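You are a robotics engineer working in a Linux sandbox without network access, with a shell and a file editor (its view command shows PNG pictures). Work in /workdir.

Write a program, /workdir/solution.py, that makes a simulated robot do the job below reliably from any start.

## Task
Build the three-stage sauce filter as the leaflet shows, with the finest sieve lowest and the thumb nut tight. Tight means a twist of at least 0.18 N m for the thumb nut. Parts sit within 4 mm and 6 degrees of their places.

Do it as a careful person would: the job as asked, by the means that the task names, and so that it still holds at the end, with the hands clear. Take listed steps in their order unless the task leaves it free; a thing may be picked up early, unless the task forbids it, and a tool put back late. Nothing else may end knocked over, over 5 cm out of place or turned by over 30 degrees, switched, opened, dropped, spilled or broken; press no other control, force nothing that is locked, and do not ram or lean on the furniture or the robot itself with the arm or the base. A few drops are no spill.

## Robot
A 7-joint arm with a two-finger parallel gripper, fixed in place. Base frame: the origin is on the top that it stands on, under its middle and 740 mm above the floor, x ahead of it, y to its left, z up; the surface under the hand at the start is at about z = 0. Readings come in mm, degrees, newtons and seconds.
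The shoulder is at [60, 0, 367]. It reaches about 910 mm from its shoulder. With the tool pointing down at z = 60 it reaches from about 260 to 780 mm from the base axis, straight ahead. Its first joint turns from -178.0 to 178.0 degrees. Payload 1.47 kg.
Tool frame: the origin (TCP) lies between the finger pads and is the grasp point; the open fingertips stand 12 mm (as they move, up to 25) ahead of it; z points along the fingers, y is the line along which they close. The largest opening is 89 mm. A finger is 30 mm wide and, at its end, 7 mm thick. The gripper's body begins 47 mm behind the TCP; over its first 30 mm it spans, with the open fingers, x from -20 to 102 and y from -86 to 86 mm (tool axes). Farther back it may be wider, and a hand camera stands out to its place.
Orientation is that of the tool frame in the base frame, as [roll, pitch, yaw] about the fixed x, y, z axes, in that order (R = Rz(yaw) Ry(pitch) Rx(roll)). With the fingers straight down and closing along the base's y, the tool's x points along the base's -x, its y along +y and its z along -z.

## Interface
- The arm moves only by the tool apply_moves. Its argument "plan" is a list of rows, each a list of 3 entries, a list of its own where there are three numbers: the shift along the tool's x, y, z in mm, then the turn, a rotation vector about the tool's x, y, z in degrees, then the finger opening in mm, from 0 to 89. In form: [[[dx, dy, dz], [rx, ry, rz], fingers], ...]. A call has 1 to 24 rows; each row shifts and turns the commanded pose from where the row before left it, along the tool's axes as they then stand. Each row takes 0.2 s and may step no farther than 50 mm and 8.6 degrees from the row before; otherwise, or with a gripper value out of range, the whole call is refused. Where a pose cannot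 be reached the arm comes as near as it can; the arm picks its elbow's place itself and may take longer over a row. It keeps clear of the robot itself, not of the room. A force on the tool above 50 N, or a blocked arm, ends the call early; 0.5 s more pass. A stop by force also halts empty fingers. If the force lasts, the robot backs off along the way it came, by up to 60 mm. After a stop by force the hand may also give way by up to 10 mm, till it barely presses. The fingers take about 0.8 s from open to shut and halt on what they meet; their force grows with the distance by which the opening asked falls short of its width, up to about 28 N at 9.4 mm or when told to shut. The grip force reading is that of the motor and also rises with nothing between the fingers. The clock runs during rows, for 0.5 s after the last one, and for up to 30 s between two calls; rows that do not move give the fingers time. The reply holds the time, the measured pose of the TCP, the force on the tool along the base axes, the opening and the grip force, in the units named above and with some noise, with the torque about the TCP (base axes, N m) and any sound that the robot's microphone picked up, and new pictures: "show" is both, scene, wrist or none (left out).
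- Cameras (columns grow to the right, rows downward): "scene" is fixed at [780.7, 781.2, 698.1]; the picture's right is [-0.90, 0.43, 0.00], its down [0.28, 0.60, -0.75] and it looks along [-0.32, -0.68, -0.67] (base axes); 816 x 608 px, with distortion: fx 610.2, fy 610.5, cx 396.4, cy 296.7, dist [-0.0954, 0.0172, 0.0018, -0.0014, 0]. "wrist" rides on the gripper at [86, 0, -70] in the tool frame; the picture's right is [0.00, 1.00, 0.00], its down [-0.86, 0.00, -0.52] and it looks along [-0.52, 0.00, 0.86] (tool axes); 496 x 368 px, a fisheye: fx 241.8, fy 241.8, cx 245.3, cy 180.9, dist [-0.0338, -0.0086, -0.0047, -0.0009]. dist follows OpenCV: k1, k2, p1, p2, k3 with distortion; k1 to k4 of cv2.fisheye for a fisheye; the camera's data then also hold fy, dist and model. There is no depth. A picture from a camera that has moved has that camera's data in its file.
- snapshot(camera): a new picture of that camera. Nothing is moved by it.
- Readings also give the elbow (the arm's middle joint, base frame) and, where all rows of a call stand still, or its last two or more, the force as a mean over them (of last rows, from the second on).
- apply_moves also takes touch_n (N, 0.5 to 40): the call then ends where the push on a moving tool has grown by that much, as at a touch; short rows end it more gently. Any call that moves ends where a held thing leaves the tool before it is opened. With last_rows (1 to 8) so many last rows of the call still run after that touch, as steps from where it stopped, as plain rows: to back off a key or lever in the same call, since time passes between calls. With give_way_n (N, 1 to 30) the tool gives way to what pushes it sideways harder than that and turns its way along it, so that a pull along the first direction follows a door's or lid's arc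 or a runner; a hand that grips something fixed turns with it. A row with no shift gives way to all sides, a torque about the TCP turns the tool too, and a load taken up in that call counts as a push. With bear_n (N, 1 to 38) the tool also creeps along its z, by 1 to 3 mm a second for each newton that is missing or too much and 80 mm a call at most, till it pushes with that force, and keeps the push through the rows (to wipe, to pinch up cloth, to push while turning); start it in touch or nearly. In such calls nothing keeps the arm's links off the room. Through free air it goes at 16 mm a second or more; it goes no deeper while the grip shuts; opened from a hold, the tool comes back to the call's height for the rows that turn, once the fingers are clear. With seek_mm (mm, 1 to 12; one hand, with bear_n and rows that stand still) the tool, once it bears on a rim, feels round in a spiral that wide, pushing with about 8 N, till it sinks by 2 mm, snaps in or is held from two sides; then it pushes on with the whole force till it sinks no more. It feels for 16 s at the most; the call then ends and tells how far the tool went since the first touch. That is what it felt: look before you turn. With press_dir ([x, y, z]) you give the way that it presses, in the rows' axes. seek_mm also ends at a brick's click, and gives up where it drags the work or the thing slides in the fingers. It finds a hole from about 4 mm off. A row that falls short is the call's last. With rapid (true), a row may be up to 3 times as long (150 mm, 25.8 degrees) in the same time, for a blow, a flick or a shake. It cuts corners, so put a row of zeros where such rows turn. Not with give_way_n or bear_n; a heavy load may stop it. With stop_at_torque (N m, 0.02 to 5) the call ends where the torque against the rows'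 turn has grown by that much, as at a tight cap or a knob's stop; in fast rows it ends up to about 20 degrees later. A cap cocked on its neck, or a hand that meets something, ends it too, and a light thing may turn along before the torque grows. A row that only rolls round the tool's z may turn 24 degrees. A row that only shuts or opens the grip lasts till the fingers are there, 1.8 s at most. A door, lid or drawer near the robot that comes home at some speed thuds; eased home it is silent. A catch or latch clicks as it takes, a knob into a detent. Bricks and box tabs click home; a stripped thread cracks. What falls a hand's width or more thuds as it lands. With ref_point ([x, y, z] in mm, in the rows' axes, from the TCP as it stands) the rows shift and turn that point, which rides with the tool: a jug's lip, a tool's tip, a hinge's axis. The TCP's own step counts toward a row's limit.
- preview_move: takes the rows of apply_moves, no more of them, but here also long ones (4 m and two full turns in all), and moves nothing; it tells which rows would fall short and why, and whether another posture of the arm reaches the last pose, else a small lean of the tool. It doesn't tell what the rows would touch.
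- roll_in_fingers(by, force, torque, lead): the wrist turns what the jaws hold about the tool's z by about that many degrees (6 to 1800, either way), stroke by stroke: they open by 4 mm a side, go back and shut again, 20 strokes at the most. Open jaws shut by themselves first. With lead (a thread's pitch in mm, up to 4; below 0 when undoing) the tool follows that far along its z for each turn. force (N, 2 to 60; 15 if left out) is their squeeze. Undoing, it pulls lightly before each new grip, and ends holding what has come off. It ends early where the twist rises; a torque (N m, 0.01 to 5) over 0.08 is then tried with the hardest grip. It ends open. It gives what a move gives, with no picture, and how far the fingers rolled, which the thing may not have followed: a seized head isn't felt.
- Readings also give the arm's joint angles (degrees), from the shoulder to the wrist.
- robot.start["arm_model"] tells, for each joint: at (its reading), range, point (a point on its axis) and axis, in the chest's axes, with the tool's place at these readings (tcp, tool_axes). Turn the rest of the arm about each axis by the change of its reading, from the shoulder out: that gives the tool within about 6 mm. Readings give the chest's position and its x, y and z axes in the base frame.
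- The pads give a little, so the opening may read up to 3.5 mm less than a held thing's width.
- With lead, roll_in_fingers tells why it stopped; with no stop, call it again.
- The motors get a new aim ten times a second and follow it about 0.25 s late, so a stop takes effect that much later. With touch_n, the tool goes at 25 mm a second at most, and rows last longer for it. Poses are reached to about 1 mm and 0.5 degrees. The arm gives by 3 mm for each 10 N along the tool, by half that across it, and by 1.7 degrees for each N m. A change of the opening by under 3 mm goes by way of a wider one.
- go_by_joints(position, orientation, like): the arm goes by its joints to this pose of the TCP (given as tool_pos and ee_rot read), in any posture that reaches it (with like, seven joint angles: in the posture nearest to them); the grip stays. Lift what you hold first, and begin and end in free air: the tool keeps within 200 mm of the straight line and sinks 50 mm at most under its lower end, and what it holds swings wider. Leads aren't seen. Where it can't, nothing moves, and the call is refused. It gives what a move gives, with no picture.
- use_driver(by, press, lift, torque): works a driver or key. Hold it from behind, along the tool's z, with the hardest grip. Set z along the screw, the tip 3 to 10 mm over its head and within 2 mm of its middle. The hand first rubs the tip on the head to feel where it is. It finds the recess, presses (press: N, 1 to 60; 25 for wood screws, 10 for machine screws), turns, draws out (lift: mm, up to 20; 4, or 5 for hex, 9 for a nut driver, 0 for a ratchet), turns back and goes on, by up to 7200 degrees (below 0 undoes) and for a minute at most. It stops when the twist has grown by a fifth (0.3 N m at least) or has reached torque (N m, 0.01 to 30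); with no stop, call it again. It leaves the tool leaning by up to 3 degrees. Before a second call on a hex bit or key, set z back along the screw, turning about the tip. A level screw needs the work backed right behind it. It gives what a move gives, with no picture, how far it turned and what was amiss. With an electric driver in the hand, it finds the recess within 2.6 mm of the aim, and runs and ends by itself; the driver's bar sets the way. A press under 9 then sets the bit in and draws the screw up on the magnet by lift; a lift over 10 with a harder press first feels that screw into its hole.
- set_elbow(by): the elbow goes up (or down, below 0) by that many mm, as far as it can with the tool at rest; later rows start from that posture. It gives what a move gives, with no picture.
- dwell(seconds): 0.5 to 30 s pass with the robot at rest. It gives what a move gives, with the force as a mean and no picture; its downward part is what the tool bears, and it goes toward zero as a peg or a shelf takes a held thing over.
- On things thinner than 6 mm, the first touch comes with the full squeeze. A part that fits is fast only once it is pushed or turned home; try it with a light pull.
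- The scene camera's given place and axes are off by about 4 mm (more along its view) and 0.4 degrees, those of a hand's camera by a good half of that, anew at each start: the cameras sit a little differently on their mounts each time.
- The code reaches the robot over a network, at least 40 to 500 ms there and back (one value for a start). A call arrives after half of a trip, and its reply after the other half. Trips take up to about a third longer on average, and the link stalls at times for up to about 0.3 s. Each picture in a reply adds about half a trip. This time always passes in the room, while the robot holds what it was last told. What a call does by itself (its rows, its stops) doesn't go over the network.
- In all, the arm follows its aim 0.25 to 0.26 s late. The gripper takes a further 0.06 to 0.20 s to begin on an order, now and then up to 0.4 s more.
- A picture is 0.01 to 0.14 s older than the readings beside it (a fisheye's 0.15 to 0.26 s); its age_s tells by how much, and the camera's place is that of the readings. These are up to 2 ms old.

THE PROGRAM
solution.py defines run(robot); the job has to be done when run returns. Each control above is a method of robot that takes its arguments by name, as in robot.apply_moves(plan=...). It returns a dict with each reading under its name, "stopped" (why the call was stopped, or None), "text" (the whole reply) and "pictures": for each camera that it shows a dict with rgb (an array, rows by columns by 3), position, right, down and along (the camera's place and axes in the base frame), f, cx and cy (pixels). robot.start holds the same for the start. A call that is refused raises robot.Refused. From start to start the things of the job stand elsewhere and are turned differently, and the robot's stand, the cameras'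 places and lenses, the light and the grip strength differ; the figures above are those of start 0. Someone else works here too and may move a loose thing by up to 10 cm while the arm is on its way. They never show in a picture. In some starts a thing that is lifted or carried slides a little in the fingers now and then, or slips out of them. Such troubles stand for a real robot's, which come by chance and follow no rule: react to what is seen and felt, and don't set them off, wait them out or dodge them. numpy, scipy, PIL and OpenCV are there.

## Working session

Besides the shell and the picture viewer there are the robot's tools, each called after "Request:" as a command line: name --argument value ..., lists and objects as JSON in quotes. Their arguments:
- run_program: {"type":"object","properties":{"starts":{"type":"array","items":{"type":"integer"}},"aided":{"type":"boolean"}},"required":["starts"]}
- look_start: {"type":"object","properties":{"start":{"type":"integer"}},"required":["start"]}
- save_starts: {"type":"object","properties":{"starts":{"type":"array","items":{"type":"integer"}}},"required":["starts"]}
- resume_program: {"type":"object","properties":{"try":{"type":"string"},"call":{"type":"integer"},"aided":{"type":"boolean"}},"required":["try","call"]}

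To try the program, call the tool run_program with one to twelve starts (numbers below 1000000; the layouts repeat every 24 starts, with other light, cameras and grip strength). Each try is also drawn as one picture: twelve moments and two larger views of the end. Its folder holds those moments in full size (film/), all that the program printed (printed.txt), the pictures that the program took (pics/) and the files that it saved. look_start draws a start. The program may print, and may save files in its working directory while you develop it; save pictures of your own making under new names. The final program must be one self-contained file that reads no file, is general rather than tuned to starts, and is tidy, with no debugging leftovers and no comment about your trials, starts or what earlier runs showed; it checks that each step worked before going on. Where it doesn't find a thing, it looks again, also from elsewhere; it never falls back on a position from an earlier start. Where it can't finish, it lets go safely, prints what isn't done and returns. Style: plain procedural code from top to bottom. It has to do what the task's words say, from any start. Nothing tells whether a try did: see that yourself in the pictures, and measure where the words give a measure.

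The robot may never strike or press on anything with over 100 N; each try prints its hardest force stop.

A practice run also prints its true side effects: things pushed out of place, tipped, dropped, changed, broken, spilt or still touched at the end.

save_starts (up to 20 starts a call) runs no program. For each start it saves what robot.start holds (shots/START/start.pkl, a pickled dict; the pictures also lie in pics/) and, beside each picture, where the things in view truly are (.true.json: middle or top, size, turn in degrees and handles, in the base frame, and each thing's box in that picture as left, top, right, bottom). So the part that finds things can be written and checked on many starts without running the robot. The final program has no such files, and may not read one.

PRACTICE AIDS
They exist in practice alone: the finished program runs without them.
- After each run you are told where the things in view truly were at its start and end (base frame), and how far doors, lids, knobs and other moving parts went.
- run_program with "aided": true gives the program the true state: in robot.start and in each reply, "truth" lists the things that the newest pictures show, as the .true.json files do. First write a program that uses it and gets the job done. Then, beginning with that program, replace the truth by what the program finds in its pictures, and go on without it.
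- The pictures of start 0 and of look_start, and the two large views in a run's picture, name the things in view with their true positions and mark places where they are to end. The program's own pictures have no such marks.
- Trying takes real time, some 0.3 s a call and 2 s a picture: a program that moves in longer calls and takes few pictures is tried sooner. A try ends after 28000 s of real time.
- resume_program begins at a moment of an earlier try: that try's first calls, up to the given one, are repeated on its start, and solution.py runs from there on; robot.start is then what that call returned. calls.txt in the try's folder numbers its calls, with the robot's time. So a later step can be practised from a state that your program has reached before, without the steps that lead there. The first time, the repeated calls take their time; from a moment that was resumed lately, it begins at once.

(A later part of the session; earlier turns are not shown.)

Request:
run_program --starts '[237,238,239,240,241,242,243,244,245,246,247,248]'

```text
start 237: the program ran to its end; ended at 590 s after 203 calls; force stops 0; side effects: none; picture: runs/034_start237/film.png
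truly, at the start (base frame, mm): sieve stand middle [424.0, 65.0, 65.0], turned -137.0 degrees; catch jar middle [722.0, 223.0, 32.0], turned -143.0 degrees; long sleeve middle [522.0, 170.0, 51.0], turned 57.0 degrees; ring arm middle [649.0, 265.0, 23.0], turned 135.0 degrees; steel funnel middle [488.0, 243.0, 38.0], turned -135.0 degrees; fine blue sieve middle [200.0, 81.0, 13.0], turned 60.0 degrees; medium yellow sieve middle [249.0, -242.0, 14.0], turned 179.0 degrees; coarse red sieve middle [202.0, -39.0, 23.0], turned -135.0 degrees; feed cup middle [203.0, -172.0, 32.0], turned -135.0 degrees; splash plate middle [256.0, -96.0, 26.0], turned -65.0 degrees; feed cup lid middle [306.0, 11.0, 24.0], turned -90.0 degrees; thumb nut middle [578.0, 92.0, 15.0], turned 108.0 degrees; filter leaflet middle [593.0, -112.0, 133.0], turned -140.0 degrees; funnel board middle [587.0, 264.0, 23.0], turned -135.0 degrees; sieve board middle [240.0, -78.0, 5.0], turned -135.0 degrees
truly, at the end (base frame, mm): sieve stand middle [423.0, 63.0, 65.0], turned -138.0 degrees; catch jar middle [404.0, 87.0, 45.0], turned 169.0 degrees; long sleeve middle [459.0, 24.0, 54.0], turned 43.0 degrees; ring arm middle [424.0, 63.0, 108.0], turned -138.0 degrees; steel funnel middle [404.0, 86.0, 95.0], turned -75.0 degrees; fine blue sieve middle [404.0, 86.0, 126.0], turned 87.0 degrees; medium yellow sieve middle [404.0, 86.0, 144.0], turned -20.0 degrees; coarse red sieve middle [404.0, 86.0, 162.0], turned -107.0 degrees; feed cup middle [403.0, 86.0, 189.0], turned -17.0 degrees; feed cup lid middle [404.0, 86.0, 217.0], turned -63.0 degrees; thumb nut middle [459.0, 24.0, 132.0], turned 25.0 degrees; filter leaflet middle [593.0, -112.0, 133.0], turned -140.0 degrees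; sieve board middle [240.0, -78.0, 5.0], turned -135.0 degrees; funnel board middle [587.0, 264.0, 23.0], turned -135.0 degrees
The filter is built and the thumb nut is tight.

start 238: the program ran to its end; ended at 419 s after 160 calls; force stops 0; side effects: none; picture: runs/034_start238/film.png
truly, at the start (base frame, mm): sieve stand middle [500.0, 154.0, 65.0], turned -131.0 degrees; catch jar middle [679.0, 439.0, 42.0], turned -135.0 degrees; long sleeve middle [615.0, 375.0, 51.0], turned -135.0 degrees; ring arm middle [712.0, 333.0, 23.0], turned 135.0 degrees; steel funnel middle [561.0, 262.0, 36.0], turned 48.0 degrees; fine blue sieve middle [210.0, -30.0, 23.0], turned -135.0 degrees; medium yellow sieve middle [340.0, 102.0, 23.0], turned -135.0 degrees; coarse red sieve middle [281.0, 30.0, 23.0], turned 37.0 degrees; feed cup middle [302.0, -145.0, 32.0], turned 68.0 degrees; splash plate middle [403.0, -66.0, 22.0], turned -125.0 degrees; feed cup lid middle [438.0, 25.0, 24.0], turned 105.0 degrees; thumb nut middle [639.0, 159.0, 15.0], turned -157.0 degrees; sieve board middle [314.0, -3.0, 5.0], turned -135.0 degrees; filter leaflet middle [644.0, -46.0, 133.0], turned -139.0 degrees
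truly, at the end (base frame, mm): sieve stand middle [500.0, 154.0, 65.0], turned -131.0 degrees; catch jar middle [476.0, 174.0, 45.0], turned 109.0 degrees; long sleeve middle [539.0, 119.0, 54.0], turned -133.0 degrees; ring arm middle [500.0, 154.0, 107.0], turned -131.0 degrees; steel funnel middle [561.0, 262.0, 36.0], turned 48.0 degrees; fine blue sieve middle [210.0, -30.0, 23.0], turned -135.0 degrees; medium yellow sieve middle [340.0, 102.0, 23.0], turned -135.0 degrees; coarse red sieve middle [281.0, 30.0, 23.0], turned 37.0 degrees; splash plate middle [403.0, -66.0, 22.0], turned -125.0 degrees; feed cup lid middle [438.0, 25.0, 24.0], turned 105.0 degrees; thumb nut middle [639.0, 159.0, 15.0], turned -157.0 degrees; funnel board middle [650.0, 333.0, 23.0], turned -135.0 degrees
Not done: the nut was not found within reach. Still to fit: nut, funnel, blue, yellow, red, cup, plate, lid.

start 239: the program ran to its end; ended at 563 s after 193 calls; force stops 0; side effects: none; picture: runs/034_start239/film.png
truly, at the start (base frame, mm): sieve stand middle [492.0, -159.0, 65.0], turned 129.0 degrees; catch jar middle [198.0, 42.0, 42.0], turned -45.0 degrees; long sleeve middle [406.0, 85.0, 41.0], turned -155.0 degrees; ring arm middle [271.0, 162.0, 23.0], turned -149.0 degrees; steel funnel middle [325.0, -85.0, 38.0], turned -45.0 degrees; fine blue sieve middle [670.0, -307.0, 23.0], turned 151.0 degrees; medium yellow sieve middle [539.0, -299.0, 23.0], turned -45.0 degrees; coarse red sieve middle [588.0, -382.0, 23.0], turned -25.0 degrees; feed cup middle [737.0, -363.0, 32.0], turned -45.0 degrees; splash plate middle [797.0, -309.0, 20.0], turned 91.0 degrees; feed cup lid middle [606.0, -231.0, 24.0], turned -45.0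 degrees; thumb nut middle [421.0, 8.0, 22.0], turned 70.0 degrees; funnel board middle [304.0, 14.0, 23.0], turned -45.0 degrees; filter leaflet middle [693.0, 34.0, 133.0], turned -47.0 degrees
truly, at the end (base frame, mm): sieve stand middle [491.0, -159.0, 65.0], turned 129.0 degrees; catch jar middle [514.0, -140.0, 45.0], turned -66.0 degrees; long sleeve middle [451.0, -192.0, 54.0], turned -146.0 degrees; ring arm middle [491.0, -160.0, 108.0], turned 128.0 degrees; steel funnel middle [515.0, -140.0, 95.0], turned -36.0 degrees; fine blue sieve middle [515.0, -140.0, 126.0], turned 160.0 degrees; medium yellow sieve middle [514.0, -140.0, 144.0], turned -21.0 degrees; coarse red sieve middle [514.0, -140.0, 162.0], turned -1.0 degrees; feed cup middle [514.0, -140.0, 189.0], turned -35.0 degrees; feed cup lid middle [514.0, -140.0, 217.0], turned -51.0 degrees; thumb nut middle [450.0, -192.0, 132.0], turned 112.0 degrees; filter leaflet middle [693.0, 34.0, 133.0], turned -47.0 degrees; sieve board middle [643.0, -325.0, 5.0], turned -45.0 degrees; funnel board middle [304.0, 14.0, 23.0], turned -45.0 degrees
The filter is built and the thumb nut is tight.

start 240: the program ran to its end; ended at 772 s after 241 calls; force stops 0; side effects: none; picture: runs/034_start240/film.png
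truly, at the start (base frame, mm): sieve stand middle [501.0, 168.0, 65.0], turned -134.0 degrees; catch jar middle [685.0, 431.0, 42.0], turned -136.0 degrees; long sleeve middle [484.0, 361.0, 41.0], turned -40.0 degrees; ring arm middle [717.0, 325.0, 23.0], turned 134.0 degrees; steel funnel middle [556.0, 306.0, 38.0], turned -136.0 degrees; fine blue sieve middle [272.0, 2.0, 23.0], turned -44.0 degrees; medium yellow sieve middle [375.0, 67.0, 23.0], turned 87.0 degrees; coarse red sieve middle [255.0, 144.0, 13.0], turned -54.0 degrees; feed cup middle [336.0, -162.0, 22.0], turned -62.0 degrees; splash plate middle [262.0, -108.0, 26.0], turned -107.0 degrees; feed cup lid middle [474.0, 12.0, 20.0], turned 65.0 degrees; thumb nut middle [588.0, 230.0, 22.0], turned -20.0 degrees; funnel board middle [655.0, 326.0, 23.0], turned -136.0 degrees
truly, at the end (base frame, mm): sieve stand middle [502.0, 168.0, 65.0], turned -135.0 degrees; catch jar middle [481.0, 190.0, 45.0], turned 108.0 degrees; long sleeve middle [539.0, 131.0, 54.0], turned -85.0 degrees; ring arm middle [502.0, 168.0, 108.0], turned -135.0 degrees; steel funnel middle [482.0, 190.0, 95.0], turned -151.0 degrees; fine blue sieve middle [482.0, 191.0, 126.0], turned -30.0 degrees; medium yellow sieve middle [481.0, 191.0, 144.0], turned 111.0 degrees; coarse red sieve middle [481.0, 191.0, 162.0], turned -47.0 degrees; feed cup middle [481.0, 190.0, 189.0], turned -122.0 degrees; feed cup lid middle [481.0, 191.0, 217.0], turned 79.0 degrees; thumb nut middle [539.0, 131.0, 132.0], turned 43.0 degrees; funnel board middle [655.0, 326.0, 23.0], turned -136.0 degrees; filter leaflet middle [708.0, -20.0, 133.0], turned -133.0 degrees; sieve board middle [311.0, -7.0, 5.0], turned -135.0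 degrees
The cup slipped out of the fingers.
The filter is built and the thumb nut is tight.

start 241: the program ran to its end; ended at 524 s after 182 calls; force stops 0; side effects: none; picture: runs/034_start241/film.png
truly, at the start (base frame, mm): sieve stand middle [513.0, 182.0, 65.0], turned -136.0 degrees; catch jar middle [803.0, 289.0, 32.0], turned 82.0 degrees; long sleeve middle [650.0, 410.0, 51.0], turned -135.0 degrees; ring arm middle [747.0, 369.0, 23.0], turned 135.0 degrees; steel funnel middle [595.0, 280.0, 36.0], turned 178.0 degrees; fine blue sieve middle [298.0, 69.0, 23.0], turned -44.0 degrees; medium yellow sieve middle [378.0, 134.0, 23.0], turned -136.0 degrees; coarse red sieve middle [357.0, -141.0, 13.0], turned 14.0 degrees; feed cup middle [296.0, -81.0, 32.0], turned 37.0 degrees; splash plate middle [397.0, -42.0, 26.0], turned 23.0 degrees; feed cup lid middle [472.0, 29.0, 24.0], turned 89.0 degrees; thumb nut middle [696.0, 256.0, 22.0], turned -89.0 degrees; sieve board middle [349.0, 30.0, 5.0], turned -136.0 degrees; filter leaflet middle [718.0, -17.0, 133.0], turned -131.0 degrees
truly, at the end (base frame, mm): sieve stand middle [514.0, 182.0, 65.0], turned -136.0 degrees; catch jar middle [492.0, 203.0, 45.0], turned -21.0 degrees; long sleeve middle [550.0, 144.0, 54.0], turned -137.0 degrees; ring arm middle [514.0, 182.0, 108.0], turned -136.0 degrees; steel funnel middle [494.0, 204.0, 95.0], turned 176.0 degrees; fine blue sieve middle [493.0, 205.0, 126.0], turned -45.0 degrees; medium yellow sieve middle [493.0, 205.0, 144.0], turned -137.0 degrees; coarse red sieve middle [493.0, 205.0, 162.0], turned 75.0 degrees; feed cup middle [492.0, 205.0, 189.0], turned 50.0 degrees; feed cup lid middle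 [493.0, 204.0, 217.0], turned 102.0 degrees; thumb nut middle [550.0, 144.0, 132.0], turned 34.0 degrees; filter leaflet middle [718.0, -17.0, 133.0], turned -131.0 degrees; sieve board middle [349.0, 30.0, 5.0], turned -136.0 degrees; funnel board middle [686.0, 368.0, 23.0], turned -135.0 degrees
The filter is built and the thumb nut is tight.

start 242: the program ran to its end; ended at 559 s after 201 calls; force stops 0; side effects: none; picture: runs/034_start242/film.png
truly, at the start (base frame, mm): sieve stand middle [489.0, 156.0, 65.0], turned -126.0 degrees; catch jar middle [679.0, 439.0, 42.0], turned -135.0 degrees; long sleeve middle [615.0, 375.0, 51.0], turned -135.0 degrees; ring arm middle [777.0, 314.0, 22.0], turned -139.0 degrees; steel funnel middle [551.0, 311.0, 38.0], turned -135.0 degrees; fine blue sieve middle [247.0, -84.0, 23.0], turned -110.0 degrees; medium yellow sieve middle [257.0, 134.0, 13.0], turned 146.0 degrees; coarse red sieve middle [279.0, 38.0, 23.0], turned -135.0 degrees; feed cup middle [340.0, -150.0, 23.0], turned 18.0 degrees; splash plate middle [374.0, 94.0, 26.0], turned -148.0 degrees; feed cup lid middle [453.0, 14.0, 24.0], turned -35.0 degrees; thumb nut middle [659.0, 224.0, 22.0], turned -80.0 degrees; filter leaflet middle [674.0, -39.0, 133.0], turned -139.0 degrees; sieve board middle [318.0, 0.0, 5.0], turned -135.0 degrees
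truly, at the end (base frame, mm): sieve stand middle [488.0, 154.0, 65.0], turned -128.0 degrees; catch jar middle [465.0, 174.0, 45.0], turned 96.0 degrees; long sleeve middle [529.0, 121.0, 54.0], turned -161.0 degrees; ring arm middle [489.0, 153.0, 108.0], turned -128.0 degrees; steel funnel middle [467.0, 173.0, 95.0], turned -174.0 degrees; fine blue sieve middle [466.0, 173.0, 126.0], turned -90.0 degrees; medium yellow sieve middle [465.0, 174.0, 144.0], turned 168.0 degrees; coarse red sieve middle [465.0, 174.0, 162.0], turned -128.0 degrees; feed cup middle [464.0, 175.0, 189.0], turned 54.0 degrees; feed cup lid middle [465.0, 175.0, 217.0], turned -14.0 degrees; thumb nut middle [530.0, 121.0, 132.0], turned 49.0 degrees; filter leaflet middle [674.0, -39.0, 133.0], turned -139.0 degrees; sieve board middle [318.0, 0.0, 5.0], turned -135.0 degrees; funnel board middle [650.0, 332.0, 23.0], turned -135.0 degrees
The filter is built and the thumb nut is tight.

start 243: the program ran to its end; ended at 532 s after 187 calls; force stops 0; side effects: none; picture: runs/034_start243/film.png
truly, at the start (base frame, mm): sieve stand middle [450.0, 133.0, 65.0], turned -132.0 degrees; catch jar middle [638.0, 400.0, 42.0], turned -137.0 degrees; long sleeve middle [624.0, 208.0, 51.0], turned 153.0 degrees; ring arm middle [719.0, 241.0, 21.0], turned 36.0 degrees; steel funnel middle [506.0, 277.0, 38.0], turned -137.0 degrees; fine blue sieve middle [218.0, -18.0, 23.0], turned 60.0 degrees; medium yellow sieve middle [327.0, 37.0, 23.0], turned -45.0 degrees; coarse red sieve middle [211.0, 107.0, 13.0], turned 105.0 degrees; feed cup middle [306.0, -202.0, 22.0], turned 51.0 degrees; splash plate middle [304.0, -71.0, 26.0], turned -135.0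 degrees; feed cup lid middle [411.0, -33.0, 24.0], turned 29.0 degrees; thumb nut middle [536.0, 192.0, 22.0], turned -19.0 degrees; funnel board middle [605.0, 295.0, 23.0], turned -137.0 degrees; filter leaflet middle [629.0, -78.0, 133.0], turned -127.0 degrees; sieve board middle [276.0, -42.0, 5.0], turned -135.0 degrees
truly, at the end (base frame, mm): sieve stand middle [451.0, 130.0, 65.0], turned -131.0 degrees; catch jar middle [427.0, 150.0, 45.0], turned 179.0 degrees; long sleeve middle [490.0, 95.0, 54.0], turned 142.0 degrees; ring arm middle [452.0, 129.0, 108.0], turned -132.0 degrees; steel funnel middle [429.0, 151.0, 95.0], turned 151.0 degrees; fine blue sieve middle [429.0, 150.0, 126.0], turned 77.0 degrees; medium yellow sieve middle [428.0, 150.0, 144.0], turned -43.0 degrees; coarse red sieve middle [428.0, 149.0, 162.0], turned 109.0 degrees; feed cup middle [427.0, 149.0, 189.0], turned 130.0 degrees; feed cup lid middle [428.0, 150.0, 217.0], turned 51.0 degrees; thumb nut middle [490.0, 95.0, 132.0], turned 92.0 degrees; filter leaflet middle [629.0, -78.0, 133.0], turned -127.0 degrees; funnel board middle [605.0, 295.0, 23.0], turned -137.0 degrees; sieve board middle [276.0, -42.0, 5.0], turned -135.0 degrees
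The filter is built and the thumb nut is tight.

start 244: the program ran to its end; ended at 563 s after 198 calls; force stops 0; side effects: none; picture: runs/034_start244/film.png
truly, at the start (base frame, mm): sieve stand middle [266.0, -349.0, 65.0], turned -90.0 degrees; catch jar middle [187.0, -2.0, 42.0], turned -88.0 degrees; long sleeve middle [158.0, -293.0, 13.0], turned 178.0 degrees; ring arm middle [375.0, -48.0, 19.0], turned 117.0 degrees; steel funnel middle [194.0, -182.0, 38.0], turned -88.0 degrees; fine blue sieve middle [170.0, -678.0, 23.0], turned -90.0 degrees; medium yellow sieve middle [170.0, -492.0, 23.0], turned -90.0 degrees; coarse red sieve middle [148.0, -581.0, 23.0], turned -70.0 degrees; feed cup middle [303.0, -614.0, 32.0], turned 150.0 degrees; splash plate middle [360.0, -707.0, 16.0], turned -42.0 degrees; feed cup lid middle [300.0, -487.0, 24.0], turned 52.0 degrees; thumb nut middle [324.0, -183.0, 22.0], turned 41.0 degrees; sieve board middle [225.0, -585.0, 5.0], turned -90.0 degrees; funnel board middle [246.0, -94.0, 23.0], turned -88.0 degrees
truly, at the end (base frame, mm): sieve stand middle [266.0, -346.0, 65.0], turned -88.0 degrees; catch jar middle [236.0, -347.0, 45.0], turned -176.0 degrees; long sleeve middle [319.0, -343.0, 54.0], turned 44.0 degrees; ring arm middle [267.0, -346.0, 108.0], turned -88.0 degrees; steel funnel middle [237.0, -347.0, 95.0], turned -56.0 degrees; fine blue sieve middle [236.0, -347.0, 126.0], turned -133.0 degrees; medium yellow sieve middle [236.0, -346.0, 144.0], turned -58.0 degrees; coarse red sieve middle [236.0, -346.0, 162.0], turned -83.0 degrees; feed cup middle [235.0, -346.0, 189.0], turned -176.0 degrees; feed cup lid middle [235.0, -346.0, 217.0],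 turned 54.0 degrees; thumb nut middle [318.0, -344.0, 132.0], turned 91.0 degrees; filter leaflet middle [501.0, -352.0, 133.0], turned -87.0 degrees; sieve board middle [225.0, -585.0, 5.0], turned -90.0 degrees; funnel board middle [246.0, -94.0, 23.0], turned -88.0 degrees
The filter is built and the thumb nut is tight.

start 245: the program ran to its end; ended at 544 s after 196 calls; force stops 0; side effects: none; picture: runs/034_start245/film.png
truly, at the start (base frame, mm): sieve stand middle [507.0, -132.0, 65.0], turned -35.0 degrees; catch jar middle [198.0, 42.0, 42.0], turned -45.0 degrees; long sleeve middle [471.0, 16.0, 41.0], turned -144.0 degrees; ring arm middle [303.0, 76.0, 23.0], turned -135.0 degrees; steel funnel middle [404.0, -50.0, 36.0], turned -44.0 degrees; fine blue sieve middle [670.0, -430.0, 23.0], turned -45.0 degrees; medium yellow sieve middle [496.0, -383.0, 13.0], turned -162.0 degrees; coarse red sieve middle [605.0, -364.0, 23.0], turned -45.0 degrees; feed cup middle [810.0, -298.0, 22.0], turned -123.0 degrees; splash plate middle [672.0, -297.0, 26.0], turned -45.0 degrees; feed cup lid middle [608.0, -243.0, 24.0], turned 89.0 degrees; thumb nut middle [665.0, -180.0, 12.0], turned 108.0 degrees; sieve board middle [643.0, -325.0, 5.0], turned -45.0 degrees; funnel board middle [304.0, 14.0, 23.0], turned -45.0 degrees
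truly, at the end (base frame, mm): sieve stand middle [507.0, -132.0, 65.0], turned -35.0 degrees; catch jar middle [490.0, -157.0, 45.0], turned -94.0 degrees; long sleeve middle [537.0, -89.0, 54.0], turned -164.0 degrees; ring arm middle [507.0, -131.0, 108.0], turned -35.0 degrees; steel funnel middle [491.0, -157.0, 95.0], turned -64.0 degrees; fine blue sieve middle [491.0, -157.0, 126.0], turned -19.0 degrees; medium yellow sieve middle [491.0, -156.0, 144.0], turned -137.0 degrees; coarse red sieve middle [490.0, -156.0, 162.0], turned -19.0 degrees; feed cup middle [490.0, -156.0, 189.0], turned -8.0 degrees; feed cup lid middle [490.0, -155.0, 217.0], turned 84.0 degrees; thumb nut middle [537.0, -89.0, 132.0], turned 87.0 degrees; filter leaflet middle [643.0, 87.0, 133.0], turned -49.0 degrees; sieve board middle [643.0, -325.0, 5.0], turned -45.0 degrees; funnel board middle [304.0, 14.0, 23.0], turned -45.0 degrees
The filter is built and the thumb nut is tight.

start 246: the program ran to its end; ended at 708 s after 212 calls; force stops 0; side effects: none; picture: runs/034_start246/film.png
truly, at the start (base frame, mm): sieve stand middle [536.0, 202.0, 65.0], turned -140.0 degrees; catch jar middle [714.0, 474.0, 42.0], turned -135.0 degrees; long sleeve middle [704.0, 222.0, 41.0], turned 116.0 degrees; ring arm middle [747.0, 369.0, 23.0], turned 135.0 degrees; steel funnel middle [587.0, 347.0, 38.0], turned -135.0 degrees; fine blue sieve middle [240.0, -31.0, 23.0], turned -123.0 degrees; medium yellow sieve middle [307.0, 94.0, 23.0], turned 130.0 degrees; coarse red sieve middle [389.0, -141.0, 13.0], turned -9.0 degrees; feed cup middle [319.0, -83.0, 32.0], turned -123.0 degrees; splash plate middle [422.0, -19.0, 26.0], turned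 29.0 degrees; feed cup lid middle [421.0, 72.0, 24.0], turned -123.0 degrees; thumb nut middle [506.0, 59.0, 15.0], turned 4.0 degrees; filter leaflet middle [682.0, -16.0, 133.0], turned -140.0 degrees; sieve board middle [337.0, 16.0, 5.0], turned -123.0 degrees
truly, at the end (base frame, mm): sieve stand middle [536.0, 202.0, 65.0], turned -140.0 degrees; catch jar middle [518.0, 224.0, 45.0], turned -138.0 degrees; long sleeve middle [571.0, 162.0, 54.0], turned 95.0 degrees; ring arm middle [537.0, 201.0, 108.0], turned -140.0 degrees; steel funnel middle [519.0, 225.0, 95.0], turned 174.0 degrees; fine blue sieve middle [519.0, 226.0, 126.0], turned -116.0 degrees; medium yellow sieve middle [519.0, 226.0, 144.0], turned 124.0 degrees; coarse red sieve middle [518.0, 226.0, 162.0], turned 45.0 degrees; feed cup middle [518.0, 226.0, 189.0], turned -84.0 degrees; feed cup lid middle [518.0, 226.0, 217.0], turned -100.0 degrees; thumb nut middle [570.0, 161.0, 132.0], turned -57.0 degrees; filter leaflet middle [684.0, -17.0, 133.0], turned -140.0 degrees; funnel board middle [686.0, 368.0, 23.0], turned -135.0 degrees; sieve board middle [337.0, 16.0, 5.0], turned -123.0 degrees
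The filter is built and the thumb nut is tight.

start 247: the program ran to its end; ended at 606 s after 199 calls; force stops 0; side effects: none; picture: runs/034_start247/film.png
truly, at the start (base frame, mm): sieve stand middle [457.0, 145.0, 65.0], turned 48.0 degrees; catch jar middle [643.0, 403.0, 42.0], turned -135.0 degrees; long sleeve middle [652.0, 170.0, 41.0], turned 100.0 degrees; ring arm middle [742.0, 262.0, 20.0], turned 125.0 degrees; steel funnel middle [516.0, 276.0, 38.0], turned -135.0 degrees; fine blue sieve middle [355.0, -162.0, 13.0], turned 175.0 degrees; medium yellow sieve middle [236.0, 103.0, 13.0], turned -120.0 degrees; coarse red sieve middle [216.0, -6.0, 23.0], turned 1.0 degrees; feed cup middle [204.0, -186.0, 28.0], turned 16.0 degrees; splash plate middle [288.0, -105.0, 26.0], turned -90.0 degrees; feed cup lid middle [406.0, -55.0, 22.0], turned 151.0 degrees; thumb nut middle [578.0, 200.0, 22.0], turned -135.0 degrees; filter leaflet middle [670.0, -53.0, 133.0], turned -132.0 degrees; sieve board middle [276.0, -42.0, 5.0], turned -135.0 degrees
truly, at the end (base frame, mm): sieve stand middle [457.0, 145.0, 65.0], turned 48.0 degrees; catch jar middle [479.0, 125.0, 45.0], turned -87.0 degrees; long sleeve middle [417.0, 180.0, 54.0], turned 104.0 degrees; ring arm middle [456.0, 145.0, 108.0], turned 48.0 degrees; steel funnel middle [478.0, 124.0, 95.0], turned -118.0 degrees; fine blue sieve middle [478.0, 124.0, 126.0], turned -123.0 degrees; medium yellow sieve middle [479.0, 124.0, 144.0], turned -86.0 degrees; coarse red sieve middle [480.0, 124.0, 162.0], turned 21.0 degrees; feed cup middle [480.0, 125.0, 189.0], turned 50.0 degrees; feed cup lid middle [480.0, 125.0, 217.0], turned -149.0 degrees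; thumb nut middle [418.0, 180.0, 132.0], turned -8.0 degrees; filter leaflet middle [670.0, -53.0, 133.0], turned -132.0 degrees; funnel board middle [615.0, 297.0, 23.0], turned -135.0 degrees; sieve board middle [276.0, -42.0, 5.0], turned -135.0 degrees
The filter is built and the thumb nut is tight.

start 248: the program ran to its end; ended at 644 s after 217 calls; force stops 0; side effects: none; picture: runs/034_start248/film.png
truly, at the start (base frame, mm): sieve stand middle [484.0, 238.0, 65.0], turned -132.0 degrees; catch jar middle [679.0, 509.0, 42.0], turned -135.0 degrees; long sleeve middle [580.0, 321.0, 51.0], turned 70.0 degrees; ring arm middle [798.0, 345.0, 18.0], turned 73.0 degrees; steel funnel middle [551.0, 382.0, 38.0], turned -135.0 degrees; fine blue sieve middle [371.0, -74.0, 13.0], turned -59.0 degrees; medium yellow sieve middle [338.0, 168.0, 23.0], turned -135.0 degrees; coarse red sieve middle [265.0, 86.0, 23.0], turned 36.0 degrees; feed cup middle [274.0, -30.0, 32.0], turned -135.0 degrees; splash plate middle [360.0, 53.0, 26.0], turned 90.0 degrees; feed cup lid middle [427.0, 113.0, 24.0], turned 77.0 degrees; thumb nut middle [649.0, 223.0, 17.0], turned 55.0 degrees; filter leaflet middle [645.0, 29.0, 133.0], turned -132.0 degrees; sieve board middle [311.0, 64.0, 5.0], turned -135.0 degrees
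truly, at the end (base frame, mm): sieve stand middle [484.0, 237.0, 65.0], turned -133.0 degrees; catch jar middle [461.0, 259.0, 45.0], turned 92.0 degrees; long sleeve middle [522.0, 201.0, 54.0], turned 57.0 degrees; ring arm middle [485.0, 237.0, 108.0], turned -133.0 degrees; steel funnel middle [463.0, 258.0, 95.0], turned -178.0 degrees; fine blue sieve middle [463.0, 258.0, 126.0], turned 5.0 degrees; medium yellow sieve middle [464.0, 259.0, 144.0], turned -133.0 degrees; coarse red sieve middle [464.0, 259.0, 162.0], turned 54.0 degrees; feed cup middle [464.0, 259.0, 189.0], turned -118.0 degrees; feed cup lid middle [463.0, 259.0, 217.0], turned 64.0 degrees; thumb nut middle [523.0, 202.0, 132.0], turned -110.0 degrees; filter leaflet middle [645.0, 29.0, 133.0], turned -132.0 degrees; funnel board middle [650.0, 403.0, 23.0], turned -135.0 degrees; sieve board middle [311.0, 64.0, 5.0], turned -135.0 degrees
The filter is built and the thumb nut is tight.
```

View /workdir/runs/034_start238/film.png

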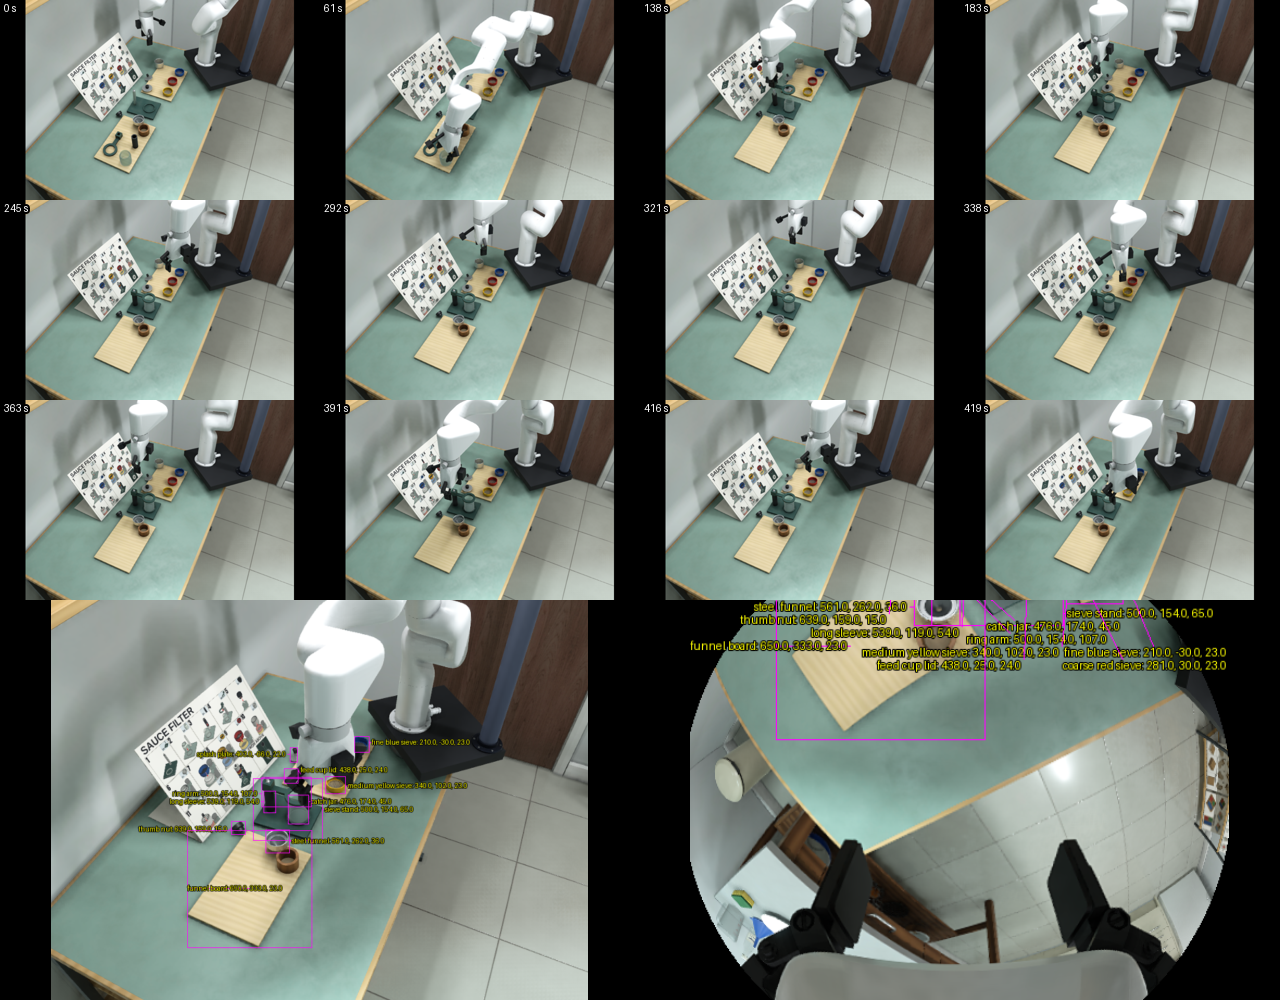

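```bash
cd /workdir && ls runs/034_start238/pics | grep png | wc -l && ls runs/034_start238/pics | grep png | tr '\n' ' ' && ls src && wc -l src/* && cat rp.py
```

```text
130
000_scene.png 000_wrist.png 003_wrist.png 006_wrist.png 009_scene.png 009_wrist.png 011_scene.png 011_wrist.png 013_scene.png 013_wrist.png 016_scene.png 016_wrist.png 017_wrist.png 025_wrist.png 027_wrist.png 032_wrist.png 035_scene.png 035_wrist.png 036_wrist.png 043_wrist.png 044_wrist.png 051_wrist.png 053_scene.png 053_wrist.png 054_wrist.png 062_wrist.png 063_wrist.png 069_wrist.png 073_scene.png 073_wrist.png 077_scene.png 077_wrist.png 079_scene.png 079_wrist.png 081_scene.png 081_wrist.png 083_scene.png 083_wrist.png 085_scene.png 085_wrist.png 087_scene.png 087_wrist.png 090_scene.png 090_wrist.png 092_scene.png 092_wrist.png 094_scene.png 094_wrist.png 096_scene.png 096_wrist.png 098_scene.png 098_wrist.png 100_scene.png 100_wrist.png 102_scene.png 102_wrist.png 104_scene.png 104_wrist.png 106_scene.png 106_wrist.png 108_scene.png 108_wrist.png 110_scene.png 110_wrist.png 112_scene.png 112_wrist.png 115_scene.png 115_wrist.png 117_scene.png 117_wrist.png 119_scene.png 119_wrist.png 121_scene.png 121_wrist.png 123_scene.png 123_wrist.png 125_scene.png 125_wrist.png 127_scene.png 127_wrist.png 129_scene.png 129_wrist.png 131_scene.png 131_wrist.png 133_scene.png 133_wrist.png 135_scene.png 135_wrist.png 137_scene.png 137_wrist.png 139_scene.png 139_wrist.png 141_scene.png 141_wrist.png 143_scene.png 143_wrist.png 145_scene.png 145_wrist.png 147_scene.png 147_wrist.png 149_scene.png 149_wrist.png 151_scene.png 151_wrist.png 153_scene.png 153_wrist.png 155_scene.png 155_wrist.png 157_scene.png 157_wrist.png 159_scene.png 159_wrist.png 161_scene.png 161_wrist.png 163_scene.png 163_wrist.png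 165_scene.png 165_wrist.png 167_scene.png 167_wrist.png 169_scene.png 169_wrist.png 171_scene.png 171_wrist.png 173_scene.png 173_wrist.png 175_scene.png 175_wrist.png 177_scene.png 177_wrist.png a_geom.py
b_kin.py
c_shapes.py
d_view.py
e_parts.py
f_find.py
g_plan.py
h_move.py
i_survey.py
j_work.py
x_droptest.py
x_hand.py
x_show.py
x_stacktest.py
x_t.py
y_test.py
z_log.py
    64 src/a_geom.py
    81 src/b_kin.py
   100 src/c_shapes.py
   187 src/d_view.py
   163 src/e_parts.py
   374 src/f_find.py
   341 src/g_plan.py
    93 src/h_move.py
   218 src/i_survey.py
   440 src/j_work.py
    26 src/x_droptest.py
    24 src/x_hand.py
    53 src/x_show.py
     8 src/x_stacktest.py
    71 src/x_t.py
     5 src/y_test.py
    35 src/z_log.py
  2283 total
# replay of a final-build try's pictures: Replay(run) acts as the robot for survey()
from rv import *
import os,json
S0=start(215)
def pic(run,i,cam):
    f=f'runs/{run}/pics/{i:03d}_{cam}'
    if not os.path.exists(f+'.png'): return None
    p=json.load(open(f+'.json')); p['rgb']=cv2.imread(f+'.png')[...,::-1].copy(); return p
def camT(p): return frame(Rotation.from_matrix(np.array([p['right'],p['down'],p['along']]).T).as_matrix(),p['position'])
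MOUNT=inverse(pose_of(S0))@camT(S0['pictures']['wrist'])
def reply(run,i,like,opening=88.7):
    P={c:pic(run,i,c) for c in('wrist','scene')}; T=camT(P['wrist'])@inverse(MOUNT)
    q=G['posture'](T,np.array(like),1/10)[0]
    return dict(stopped=None,tool_pos=T[:3,3].tolist(),ee_rot=Rotation.from_matrix(T[:3,:3]).as_euler('xyz',degrees=True).tolist(),opening=opening,pictures=P,time_s=i,**{'joint angles':like if q is None else q})
class Replay:
    Refused=KeyError
    def __init__(s,run):
        s.run=run; s.ids=sorted(int(os.path.basename(p)[:3]) for p in glob.glob(f'runs/{run}/pics/*_wrist.png'))[1:]
        n=int(run.split('start')[1]); base=start(n) if os.path.exists(f'shots/{n}/start.pkl') else start(n%24)
        G['learn_arm'](base); s.like=base['joint angles']; s.start=dict(base,**reply(run,0,s.like)); s.last=s.start
    def go_by_joints(s,position,orientation,like):
        s.like=like; s.last=dict(s.last,tool_pos=position,ee_rot=orientation,**{'joint angles':like}); return s.last
    def apply_moves(s,plan,show=None,**k):
        if show: s.last=reply(s.run,s.ids.pop(0),s.like); return s.last
        T=pose_of(s.last)
        for d,r,_ in plan: T=T@frame(turn(r,np.linalg.norm(r)),d)
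        s.last=dict(s.last,tool_pos=T[:3,3].tolist()); return s.last
def talk(tag,name,q,T):
    if tag!='route': print(f"#{G['hand']['reply']['time_s']} {tag} {name} {q:.2f}", '' if T is None else f"{np.round(T[:3,3]).astype(int).tolist()} {angle(T[:3,2],UP):.0f}",end=' | ')
def begin(run):
    for k in ('world','table','cameras','fallen','misses','fitted'): G[k].clear()
    G['hand'].update(opening=89.0,part=None); r=Replay(run); G['take_note'](r.start,pose_of(r.start)); return r
if __name__=='__main__':
    G['say']=talk
    for run in sys.argv[1:]: print('\n==',run); G['survey'](begin(run))
```

```bash
cd /workdir && cat src/f_find.py
```

```text
# ---------------------------------------------------------------- finding things

ORDER = ["jar", "sleeve", "arm", "nut", "funnel", "blue", "yellow", "red", "cup", "plate", "lid"]
SEEN, SURE = 0.3, 0.66
cameras = {}
world = {}
fallen = set()
misses = {}
PLINTH_EDGES = shape(lines=box_lines(PLINTH), step=20)["points"]


def pose_of(reply):
    return frame(Rotation.from_euler("xyz", reply["ee_rot"], degrees=True).as_matrix(), reply["tool_pos"])


def cover(view, points, margin):
    """Marks the part of a picture that some points enclose as hidden."""
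    ahead = unit(points - view["T"][:3, 3]) @ view["T"][:3, 2] > 0.2
    if ahead.any():
        hull = cv2.convexHull(np.round(project(view, points[ahead])).astype(np.int32))
        cv2.fillConvexPoly(view["free"], hull, 0)
        cv2.polylines(view["free"], [hull], True, 0, 2 * margin)


def wrist_view(reply):
    view = base_view(reply["pictures"]["wrist"])
    pose = view["tool"] = pose_of(reply)
    camera = view["camera"] = cameras.setdefault("wrist", {"told": inverse(pose) @ view["T"], "mount": np.eye(4)})
    view["told"] = pose @ camera["told"]
    view["T"] = view["told"] @ camera["mount"]
    rows, columns = np.indices(view["free"].shape)
    view["free"][np.hypot(columns - view["centre"][0], rows - view["centre"][1]) > 0.97 * view["f"][0]] = 0
    view["lens"] = view["free"].copy()
    for box in fingers(reply["opening"]) + PALM[:1]:
        cover(view, carry(pose, corners(box)), 3)
    view["nearby"] = view["free"].copy()
    cover(view, PLINTH_EDGES, 2)
    return view


def scene_view(reply):
    view = base_view(reply["pictures"]["scene"])
    camera = view["camera"] = cameras.setdefault("scene", {"mount": np.eye(4)})
    view["told"] = view["T"]
    view["T"] = view["told"] @ camera["mount"]
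    for box in fingers(reply["opening"]) + PALM:
        cover(view, carry(pose_of(reply), corners(box)), 4)
    links = forward(reply["joint angles"])[1][0]
    for a, b in zip([arm["shoulder"] * [1, 1, 0.3], arm["shoulder"], *links], [arm["shoulder"], *links]):
        cover(view, np.vstack([end + hoop(55, z, n=8) for end in (a, b) for z in (-35, 35)]), 2)
    view["nearby"] = view["free"].copy()
    cover(view, PLINTH_EDGES, 2)
    return view


def nearby(view):
    """A view for things that are nearer than the robot's plate, which then hides nothing."""
    return dict(view, free=view["nearby"], fields={})


def spots(place, radius, step):
    """A square grid round a place."""
    x, y = (np.arange(-(r // step), r // step + 1) * step for r in np.broadcast_to(radius, 2))
    return np.stack(np.meshgrid(x, y, [0.0]), -1)[:, :, 0] + place


def learn_table(views, place):
    """Notes the colour that the table top has for the camera of these views."""
    places = [project(view, spots(place, 300, 10)) for view in views]
    colours = [sample(view["rgb"], uv)[sample(view["free"], uv) > 0.99] for view, uv in zip(views, places)]
    views[0]["camera"]["table"] = np.median(np.vstack(colours), 0)


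def tinted(view, points, colour):
    """How well points show a colour (0 to 1), and whether they are in view."""
    uv = project(view, points)
    c = (sample(view["rgb"], uv) + 4.0) / (view["camera"]["table"] + 4)
    values = np.log(c[..., 0] / c[..., 1]), np.log(c[..., 2] / c[..., 1]), c.mean(-1)
    inside = [np.clip(np.minimum(v - low, high - v) / 0.08 + 0.5, 0, 1) for v, (low, high) in zip(values, TINT[colour])]
    seen = sample(view["free"], uv) > 0.99
    return np.prod(inside, 0) * seen, seen


def annulus(inner, outer, step):
    offsets = spots(np.zeros(3), outer + step, step)
    r = np.linalg.norm(offsets, axis=-1)
    weight = np.clip(np.minimum(r - inner, outer - r) / step + 0.5, 0, 1)
    return (weight / weight.sum()).astype(np.float32), offsets


def colour_map(views, grid, step, colour, inner, outer):
    """Where the views agree that a ring or disc of a colour lies, with none of it round about."""
    shown, seen = np.moveaxis(np.array([tinted(view, grid, colour) for view in views], np.float32), 1, 0)
    agreed = ((np.sqrt(shown).sum(0) / (seen.sum(0) + 0.3)) ** 3).astype(np.float32)
    inside, outside = (cv2.filter2D(agreed, -1, annulus(a, b, step)[0])
                       for a, b in ((inner, outer), (outer + 20, outer + 30)))
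    return inside - 0.7 * outside


def ring_map(views, grid, step, inner, outer):
    """Where the views show the edge of a level ring."""
    weight, offsets = annulus(inner, outer, step)
    doubled = 2 * np.arctan2(offsets[..., 1], offsets[..., 0])
    total, count = 0, 1.0
    for view in views:
        uv = project(view, grid)
        ways = sample(field(view, 0.5), uv)
        a = 0.5 * np.arctan2(ways[..., 1], ways[..., 0])
        dy, dx = (np.cos(a) * slope[..., 0] + np.sin(a) * slope[..., 1] for slope in np.gradient(uv, axis=(0, 1)))
        a, clarity = 2 * np.arctan2(dy, dx), np.hypot(ways[..., 0], ways[..., 1])
        for wave in (np.cos, np.sin):
            total += cv2.filter2D((wave(a) * clarity).astype(np.float32), -1, weight * wave(doubled))
        count += cv2.filter2D(sample(view["free"], uv), -1, weight)
    return total / count


def clue_map(name, views, grid, step):
    """Where the views show what gives a thing away, on the table or on a board."""
    score = 0
    for kind, z, inner, outer in CLUE[name]:
        maps = [ring_map(views, grid + (floor + z) * UP, step, inner, outer) if kind == "edge" else
                0.5 * colour_map(views, grid + (floor + z) * UP, step, kind, inner, outer) for floor in (0, 10)]
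        best = np.max(maps, 0).astype(np.float32)
        score = score + 0.4 * best + 0.6 * cv2.dilate(best, np.ones((7, 7)))
    return score


def busy_map(views, grid):
    """Where the views show edges that run in all directions, as any small thing has."""
    total, count = 0, 1.0
    for view in views:
        xx, xy, yy = np.moveaxis(view["tensor"], -1, 0)
        weight = view["free"] * (xx + yy) / (xx + yy + 3 * view["floor"]) ** 2
        every, straight, slanted = (blur(part * weight, 11) for part in (xx + yy, xx - yy, 2 * xy))
        uv = project(view, grid + 25 * UP)
        seen = sample(view["free"], uv)
        total += seen * np.sqrt(np.maximum(sample(every - np.hypot(straight, slanted), uv), 0))
        count += seen
    return total / count


def peaks(name, grid, score, others, most):
    """The places that score highest and that no other thing takes up, the likeliest first."""
    points, score = grid[16:-16, 16:-16].reshape(-1, 3), score[16:-16, 16:-16].ravel()
    score[(robot_gap(points + 82 * UP) < -12) | (np.linalg.norm(points - arm["shoulder"], axis=1) > 980)] = 0
    found, least = [], 0.02
    while len(found) < most and score.max() > least:
        place, best = points[score.argmax()], score.max()
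        score[np.linalg.norm(points - place, axis=1) < 0.6 * CLUE[name][0][3] + 18] = 0
        column = place + np.outer([8, 20, 40] if name == "arm" else [20, 40], UP)
        if all(gap(other, T, column).min() > -3 for other, T in others.items()):
            found.append(place)
            least = max(least, 0.3 * best)
    return found


def middle(name):
    """The point of a thing that its clues point at."""
    return np.array({"stand": [50.0, 0, 12], "arm": [SEAT, 0, 4]}.get(name, SKIN[name][1].mean(0)))


def centre(name):
    points = FORM[name]["points"]
    return (points.min(0) + points.max(0)) / 2 * [name == "arm", 0, 1]


def resting(name, R, pivot, place):
    """A thing's pose with its lowest point at the height of a place and a point of its own right over that."""
    return frame(R, place - R @ pivot * [1, 1, 0] - (FORM[name]["points"] @ R[2]).min() * UP)


def rests(name):
    """Groups of poses in which a thing may have come to rest, its middle over the origin."""
    if name in ("stand", "arm"):
        groups = [[(turn(UP, a), 13 if name == "stand" else 6) for a in range(0, 360, 9)]]
    else:
        leans = {"nut": [[(63, 0), (63, 10)], [(90, 0), (90, 10)]], "sleeve": [[(90, 3), (76, 0)]],
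                 "holder": []}.get(name, [[(10, 0), (21, 0)]])
        ways = range(0, 360, {"nut": 20, "sleeve": 15}.get(name, 45))
        groups = [[(np.eye(3), 0), (np.eye(3), 10)]]
        groups += [[(turn(heading(a), tilt), z) for tilt, z in lean for a in ways] for lean in leans]
        for tilt in TUMBLED.get(name, ()) if name in fallen else ():
            groups.append([(turn(heading(a), tilt), z) for z in (0, 10) for a in range(0, 360, 360 if tilt == 180 else 20)])
    return [[resting(name, R, middle(name), z * UP) for R, z in group] for group in groups]


def skin_of(name, T):
    """A thing's colour and the points that show it; a knob doesn't show under its disc."""
    return ("pale", hoop(18, 1)) if name in ("plate", "lid") and T[2, 2] < -0.3 else SKIN[name]


def sweep(name, T, views, radius, step):
    """Slides a pose over the table; gives the best score and where it was."""
    offsets = spots(np.zeros(3), radius, step).reshape(-1, 1, 3)
    colour, skin = skin_of(name, T)
    edge, shade, count = np.zeros(len(offsets)), 0, 1e-6
    for view in views:
        points, _, normals, length = edges_in(view, FORM[name], T)
        if len(points) < 20:
            continue
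        some = slice(None, None, len(points) // 70 + 1)
        nx, ny = normals[some].T
        scale = view["f"][0] / np.linalg.norm(T[:3, 3] - view["T"][:3, 3])
        ways = sample(field(view, 0.6 * step * scale), project(view, points[some] + offsets))
        edge += (ways[..., 0] * (nx * nx - ny * ny) + ways[..., 1] * 2 * nx * ny) @ length[some] / length[some].sum()
        shade += tinted(view, carry(T, skin[::2]) + offsets, colour)[0].mean(1)
        count += 1
    score = edge / (count + 0.5) * (0.3 + shade / count)
    return score.max(), shifted(T, offsets[score.argmax(), 0])


def hole_shows(T, view):
    """Whether a view shows the dark hole in the nut's underside."""
    hole, face = (sample(view["rgb"], project(view, carry(T, hoop(r, 0)))).mean(1) for r in (2, 8))
    return angle(T[:3, 3] - view["T"][:3, 3], T[:3, 2]) < 60 and hole.mean() < 0.8 * np.percentile(face, 15)


def edge_share(name, T, views):
    """The share of a thing's edges that the views show."""
    length, shown = np.sum([support(view, FORM[name], T) for view in views], 0)
    return shown / (length + 40)


def quality(name, T, views):
    """How well the views bear a pose out: the share of its edges that show, less where its colour is missing."""
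    colour, skin = skin_of(name, T)
    shade, seen = np.sum([tinted(view, carry(T, skin), colour) for view in views], (0, 2))
    marked = name == "nut" and any(hole_shows(T, view) for view in views)
    return edge_share(name, T, views) * min(1, 0.3 + shade / (seen + 1e-6)) * (1.5 if marked else 1)


def rim_overlap(name, T, view):
    """How well a sieve's rim, as a view would show it, covers what has the sieve's colour there."""
    eye = carry(inverse(T), view["T"][:3, 3])
    points = centre(name) + spots(np.zeros(3), 34, 1.5).reshape(-1, 3) @ swing(UP, centre(name) - eye).T
    rays = unit(points - eye)
    depth = np.minimum(hits(SIEVE, eye, rays), 1e4)
    shade, seen = tinted(view, carry(T, points), name)
    rim = seen & (abs(np.linalg.norm((eye + depth[:, None] * rays)[:, :2], axis=1) - 26) < 3.6)
    return (shade * rim).sum() / (np.maximum(shade, rim).sum() + 1e-6)


def loose_quality(name, T, views):
    """The quality of a loose thing's pose. A sieve's colour tells best which way up it has fallen."""
    if name in fallen and FORM[name] is SIEVE:
        return quality(name, T, views) * min(1, 0.2 + max(rim_overlap(name, T, view) for view in views))
    return quality(name, T, views)


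def settle(name, T, views, widths=(2.5, 1.5, 1.0, 0.7)):
    """Fits a pose to the views."""
    if name not in ORDER:
        return fit(FORM[name], T, views, [8, 8, 0.01, 0.01, 0.01, 5], widths)
    return fit(FORM[name], T, views, [5, 5, 4, 3, 3, 10] if name == "nut" else [5, 5, 4, 8, 8, 8], widths)


def quiet(view, things):
    """A view in which the edges of the stand and the boards, where they are among some things, count for nothing."""
    kept = np.ones_like(view["free"])
    for name, T in things.items():
        if name == "stand" or "board" in name:
            lines = [np.linspace(a, b, 20) for a, b in box_lines(FORM[name]["blocks"][0])]
            for edge in lines + [hoop(30, 15, SEAT, 48)] * (name == "stand"):
                cv2.polylines(kept, [np.round(project(view, carry(T, edge))).astype(np.int32)], False, 0, 4)
    return dict(view, tensor=view["tensor"] * kept[..., None], fields={})


def without(view, things):
    """A view in which some things are covered."""
    view = dict(quiet(view, things), free=view["free"].copy())
    for name, T in things.items():
        if "board" not in name:
            cover(view, carry(T, corners(POST) if name == "stand" else FORM[name]["points"]), 1)
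    return view


def in_view(name, T, views):
    """The greatest share of a thing's outline that lies in one of the views."""
    return max(len(edges_in(view, FORM[name], T)[0]) / len(contour(FORM[name], carry(inverse(T), view["T"][:3, 3]))[0])
               for view in views)


def best_near(name, views, place, reach, others):
    """The best pose for a thing round about a place, with its quality."""
    best = (0.0, None)
    for group in rests(name):
        tries = [sweep(name, shifted(T, place), views, reach, 4 if reach > 20 else 3) for T in group]
        for _, T in sorted(tries, key=lambda one: -one[0])[:1 if len(group) < 3 else 3]:
            T = settle(name, T, views, (3.5, 2.5, 1.5, 1.0, 0.7))
            apart = all(gap(other, pose, carry(T, SKIN[name][1])).min() > -4 for other, pose in others.items())
            points = carry(T, FORM[name]["points"])
            if apart and -8 < points[:, 2].min() < (16 + floor_under(points).max() if name in fallen else 25):
                doubts = sum(np.linalg.norm(carry(T, centre(name)) - miss) < 25 for miss in misses.get(name, ()))
                q = loose_quality(name, T, views) * min(1, in_view(name, T, views) / 0.65) * 0.75 ** doubts
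                best = max(best, (q, T), key=lambda one: one[0])
        if best[0] > SURE and name not in fallen:
            break
    return best


def search(name, views, area):
    """The best pose for a thing, with its quality. The area is a pose on the table with a half length and width."""
    others = {other: T for other, T in world.items() if other != name and {name, other} != {"funnel", "holder"}}
    views = [without(view, others) for view in views]
    grid = carry(area[0], spots(np.zeros(3), np.add(area[1], 40), 2.5))
    best, reach = (0.0, None), 32 if name in ("sleeve", "stand") else 12
    for place in peaks(name, grid, clue_map(name, views, grid, 2.5), others, 6 if name == "jar" else 4):
        if best[0] < SURE:
            best = max(best, best_near(name, views, place, reach, others), key=lambda one: one[0])
    if name in ORDER and best[0] < (SURE if name in fallen else 0.42):
        for place in peaks(name, grid, busy_map(views, grid), others, 4):
            best = max(best, best_near(name, views, place, max(reach, 24), others), key=lambda one: one[0])
    return best


def search_flat(name, views, guesses, radius):
    """The best pose for a large thing that stands level, near one of some guesses and turned little from it."""
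    tries = [sweep(name, guess @ frame(turn(UP, a)), views, radius, 12) for guess in guesses for a in range(-20, 21, 5)]
    poses = [settle(name, T, views, (6, 4, 2.5, 1.5, 1.0)) for _, T in sorted(tries, key=lambda one: -one[0])[:3]]
    return max(((quality(name, T, views), T) for T in poses), key=lambda one: one[0])


def screened(name, T, views):
    """The views, told which things may stand between their camera and a thing."""
    target, told = carry(T, middle(name)), []
    for view in views:
        sight = np.linspace(target, view["T"][:3, 3], 60)
        view = nearby(view) if box_gap(PLINTH, sight).min() > 50 else view
        told.append(dict(view, screens=[(FORM[other], pose) for other, pose in world.items()
                                        if other not in (name, "jar", "leaflet") and "board" not in other
                                        and gap(other, pose, sight).min() < (40 if name in ORDER[3:] else 120)]))
    return told


def grounded(name, T, floor, eye):
    """A pose slid along the line of sight till it rests at a height."""
    sight = carry(T, centre(name)) - eye
    return shifted(T, sight * (floor - carry(T, FORM[name]["points"])[:, 2].min()) / sight[2])


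def board_gap(places):
    """How far places on the table lie outside the nearest board; below zero on it."""
    gaps = [box_gap(block(-95, 95, -140, 140, -999, 999), carry(inverse(T), places))
            for name, T in world.items() if "board" in name]
    return np.min(gaps + [np.full(np.shape(places)[:-1], 99.0)], 0)


def floor_under(places):
    """The height of what lies under some places: the stand's base, a board or the table."""
    on_base = box_gap(BASE, carry(inverse(world["stand"]), places) * [1, 1, 0] + 6 * UP) < -2
    return np.where(on_base, 13, np.where(board_gap(places) < -2, 10, 0))


def refit(name, T, views):
    """Fits a loose thing's pose closely, with its quality. It rests on what is under it, and stands flat there,
    unless the views speak against that."""
    views = screened(name, T, views)
    calm = [quiet(view, world) for view in views]
    free = settle(name, T, calm, (4, 2.5, 1.5, 1.0, 0.7))
    poses = [(0.0, free)]
    if name in ORDER:
        level = np.r_[0, 0, 0, rotvec(swing(free[:3, 2], UP * np.sign(free[2, 2])))]
        flat = abs(free[2, 2]) > 0.87
        guess = moved(free, level, carry(free, centre(name))) if flat else free
        for floor in (0, 10, 12 if name == "funnel" else 13):
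            rest = grounded(name, guess, floor, views[0]["T"][:3, 3])
            rest = fit(FORM[name], rest, calm, [4, 4, 0.01] + [0.01 if flat else 1.5] * 2 + [5], (2.5, 1.5, 1.0, 0.7))
            points = carry(rest, FORM[name]["points"])
            astray = abs((points[:, 2] - floor_under(points)).min()) > 2.5
            poses.append(((0.15 if name == "nut" and flat else 0.05) - 0.12 * astray, rest))
    rated = [(loose_quality(name, T, views), T, bonus) for bonus, T in poses]
    return max(rated, key=lambda one: one[0] + one[2])[:2]
```

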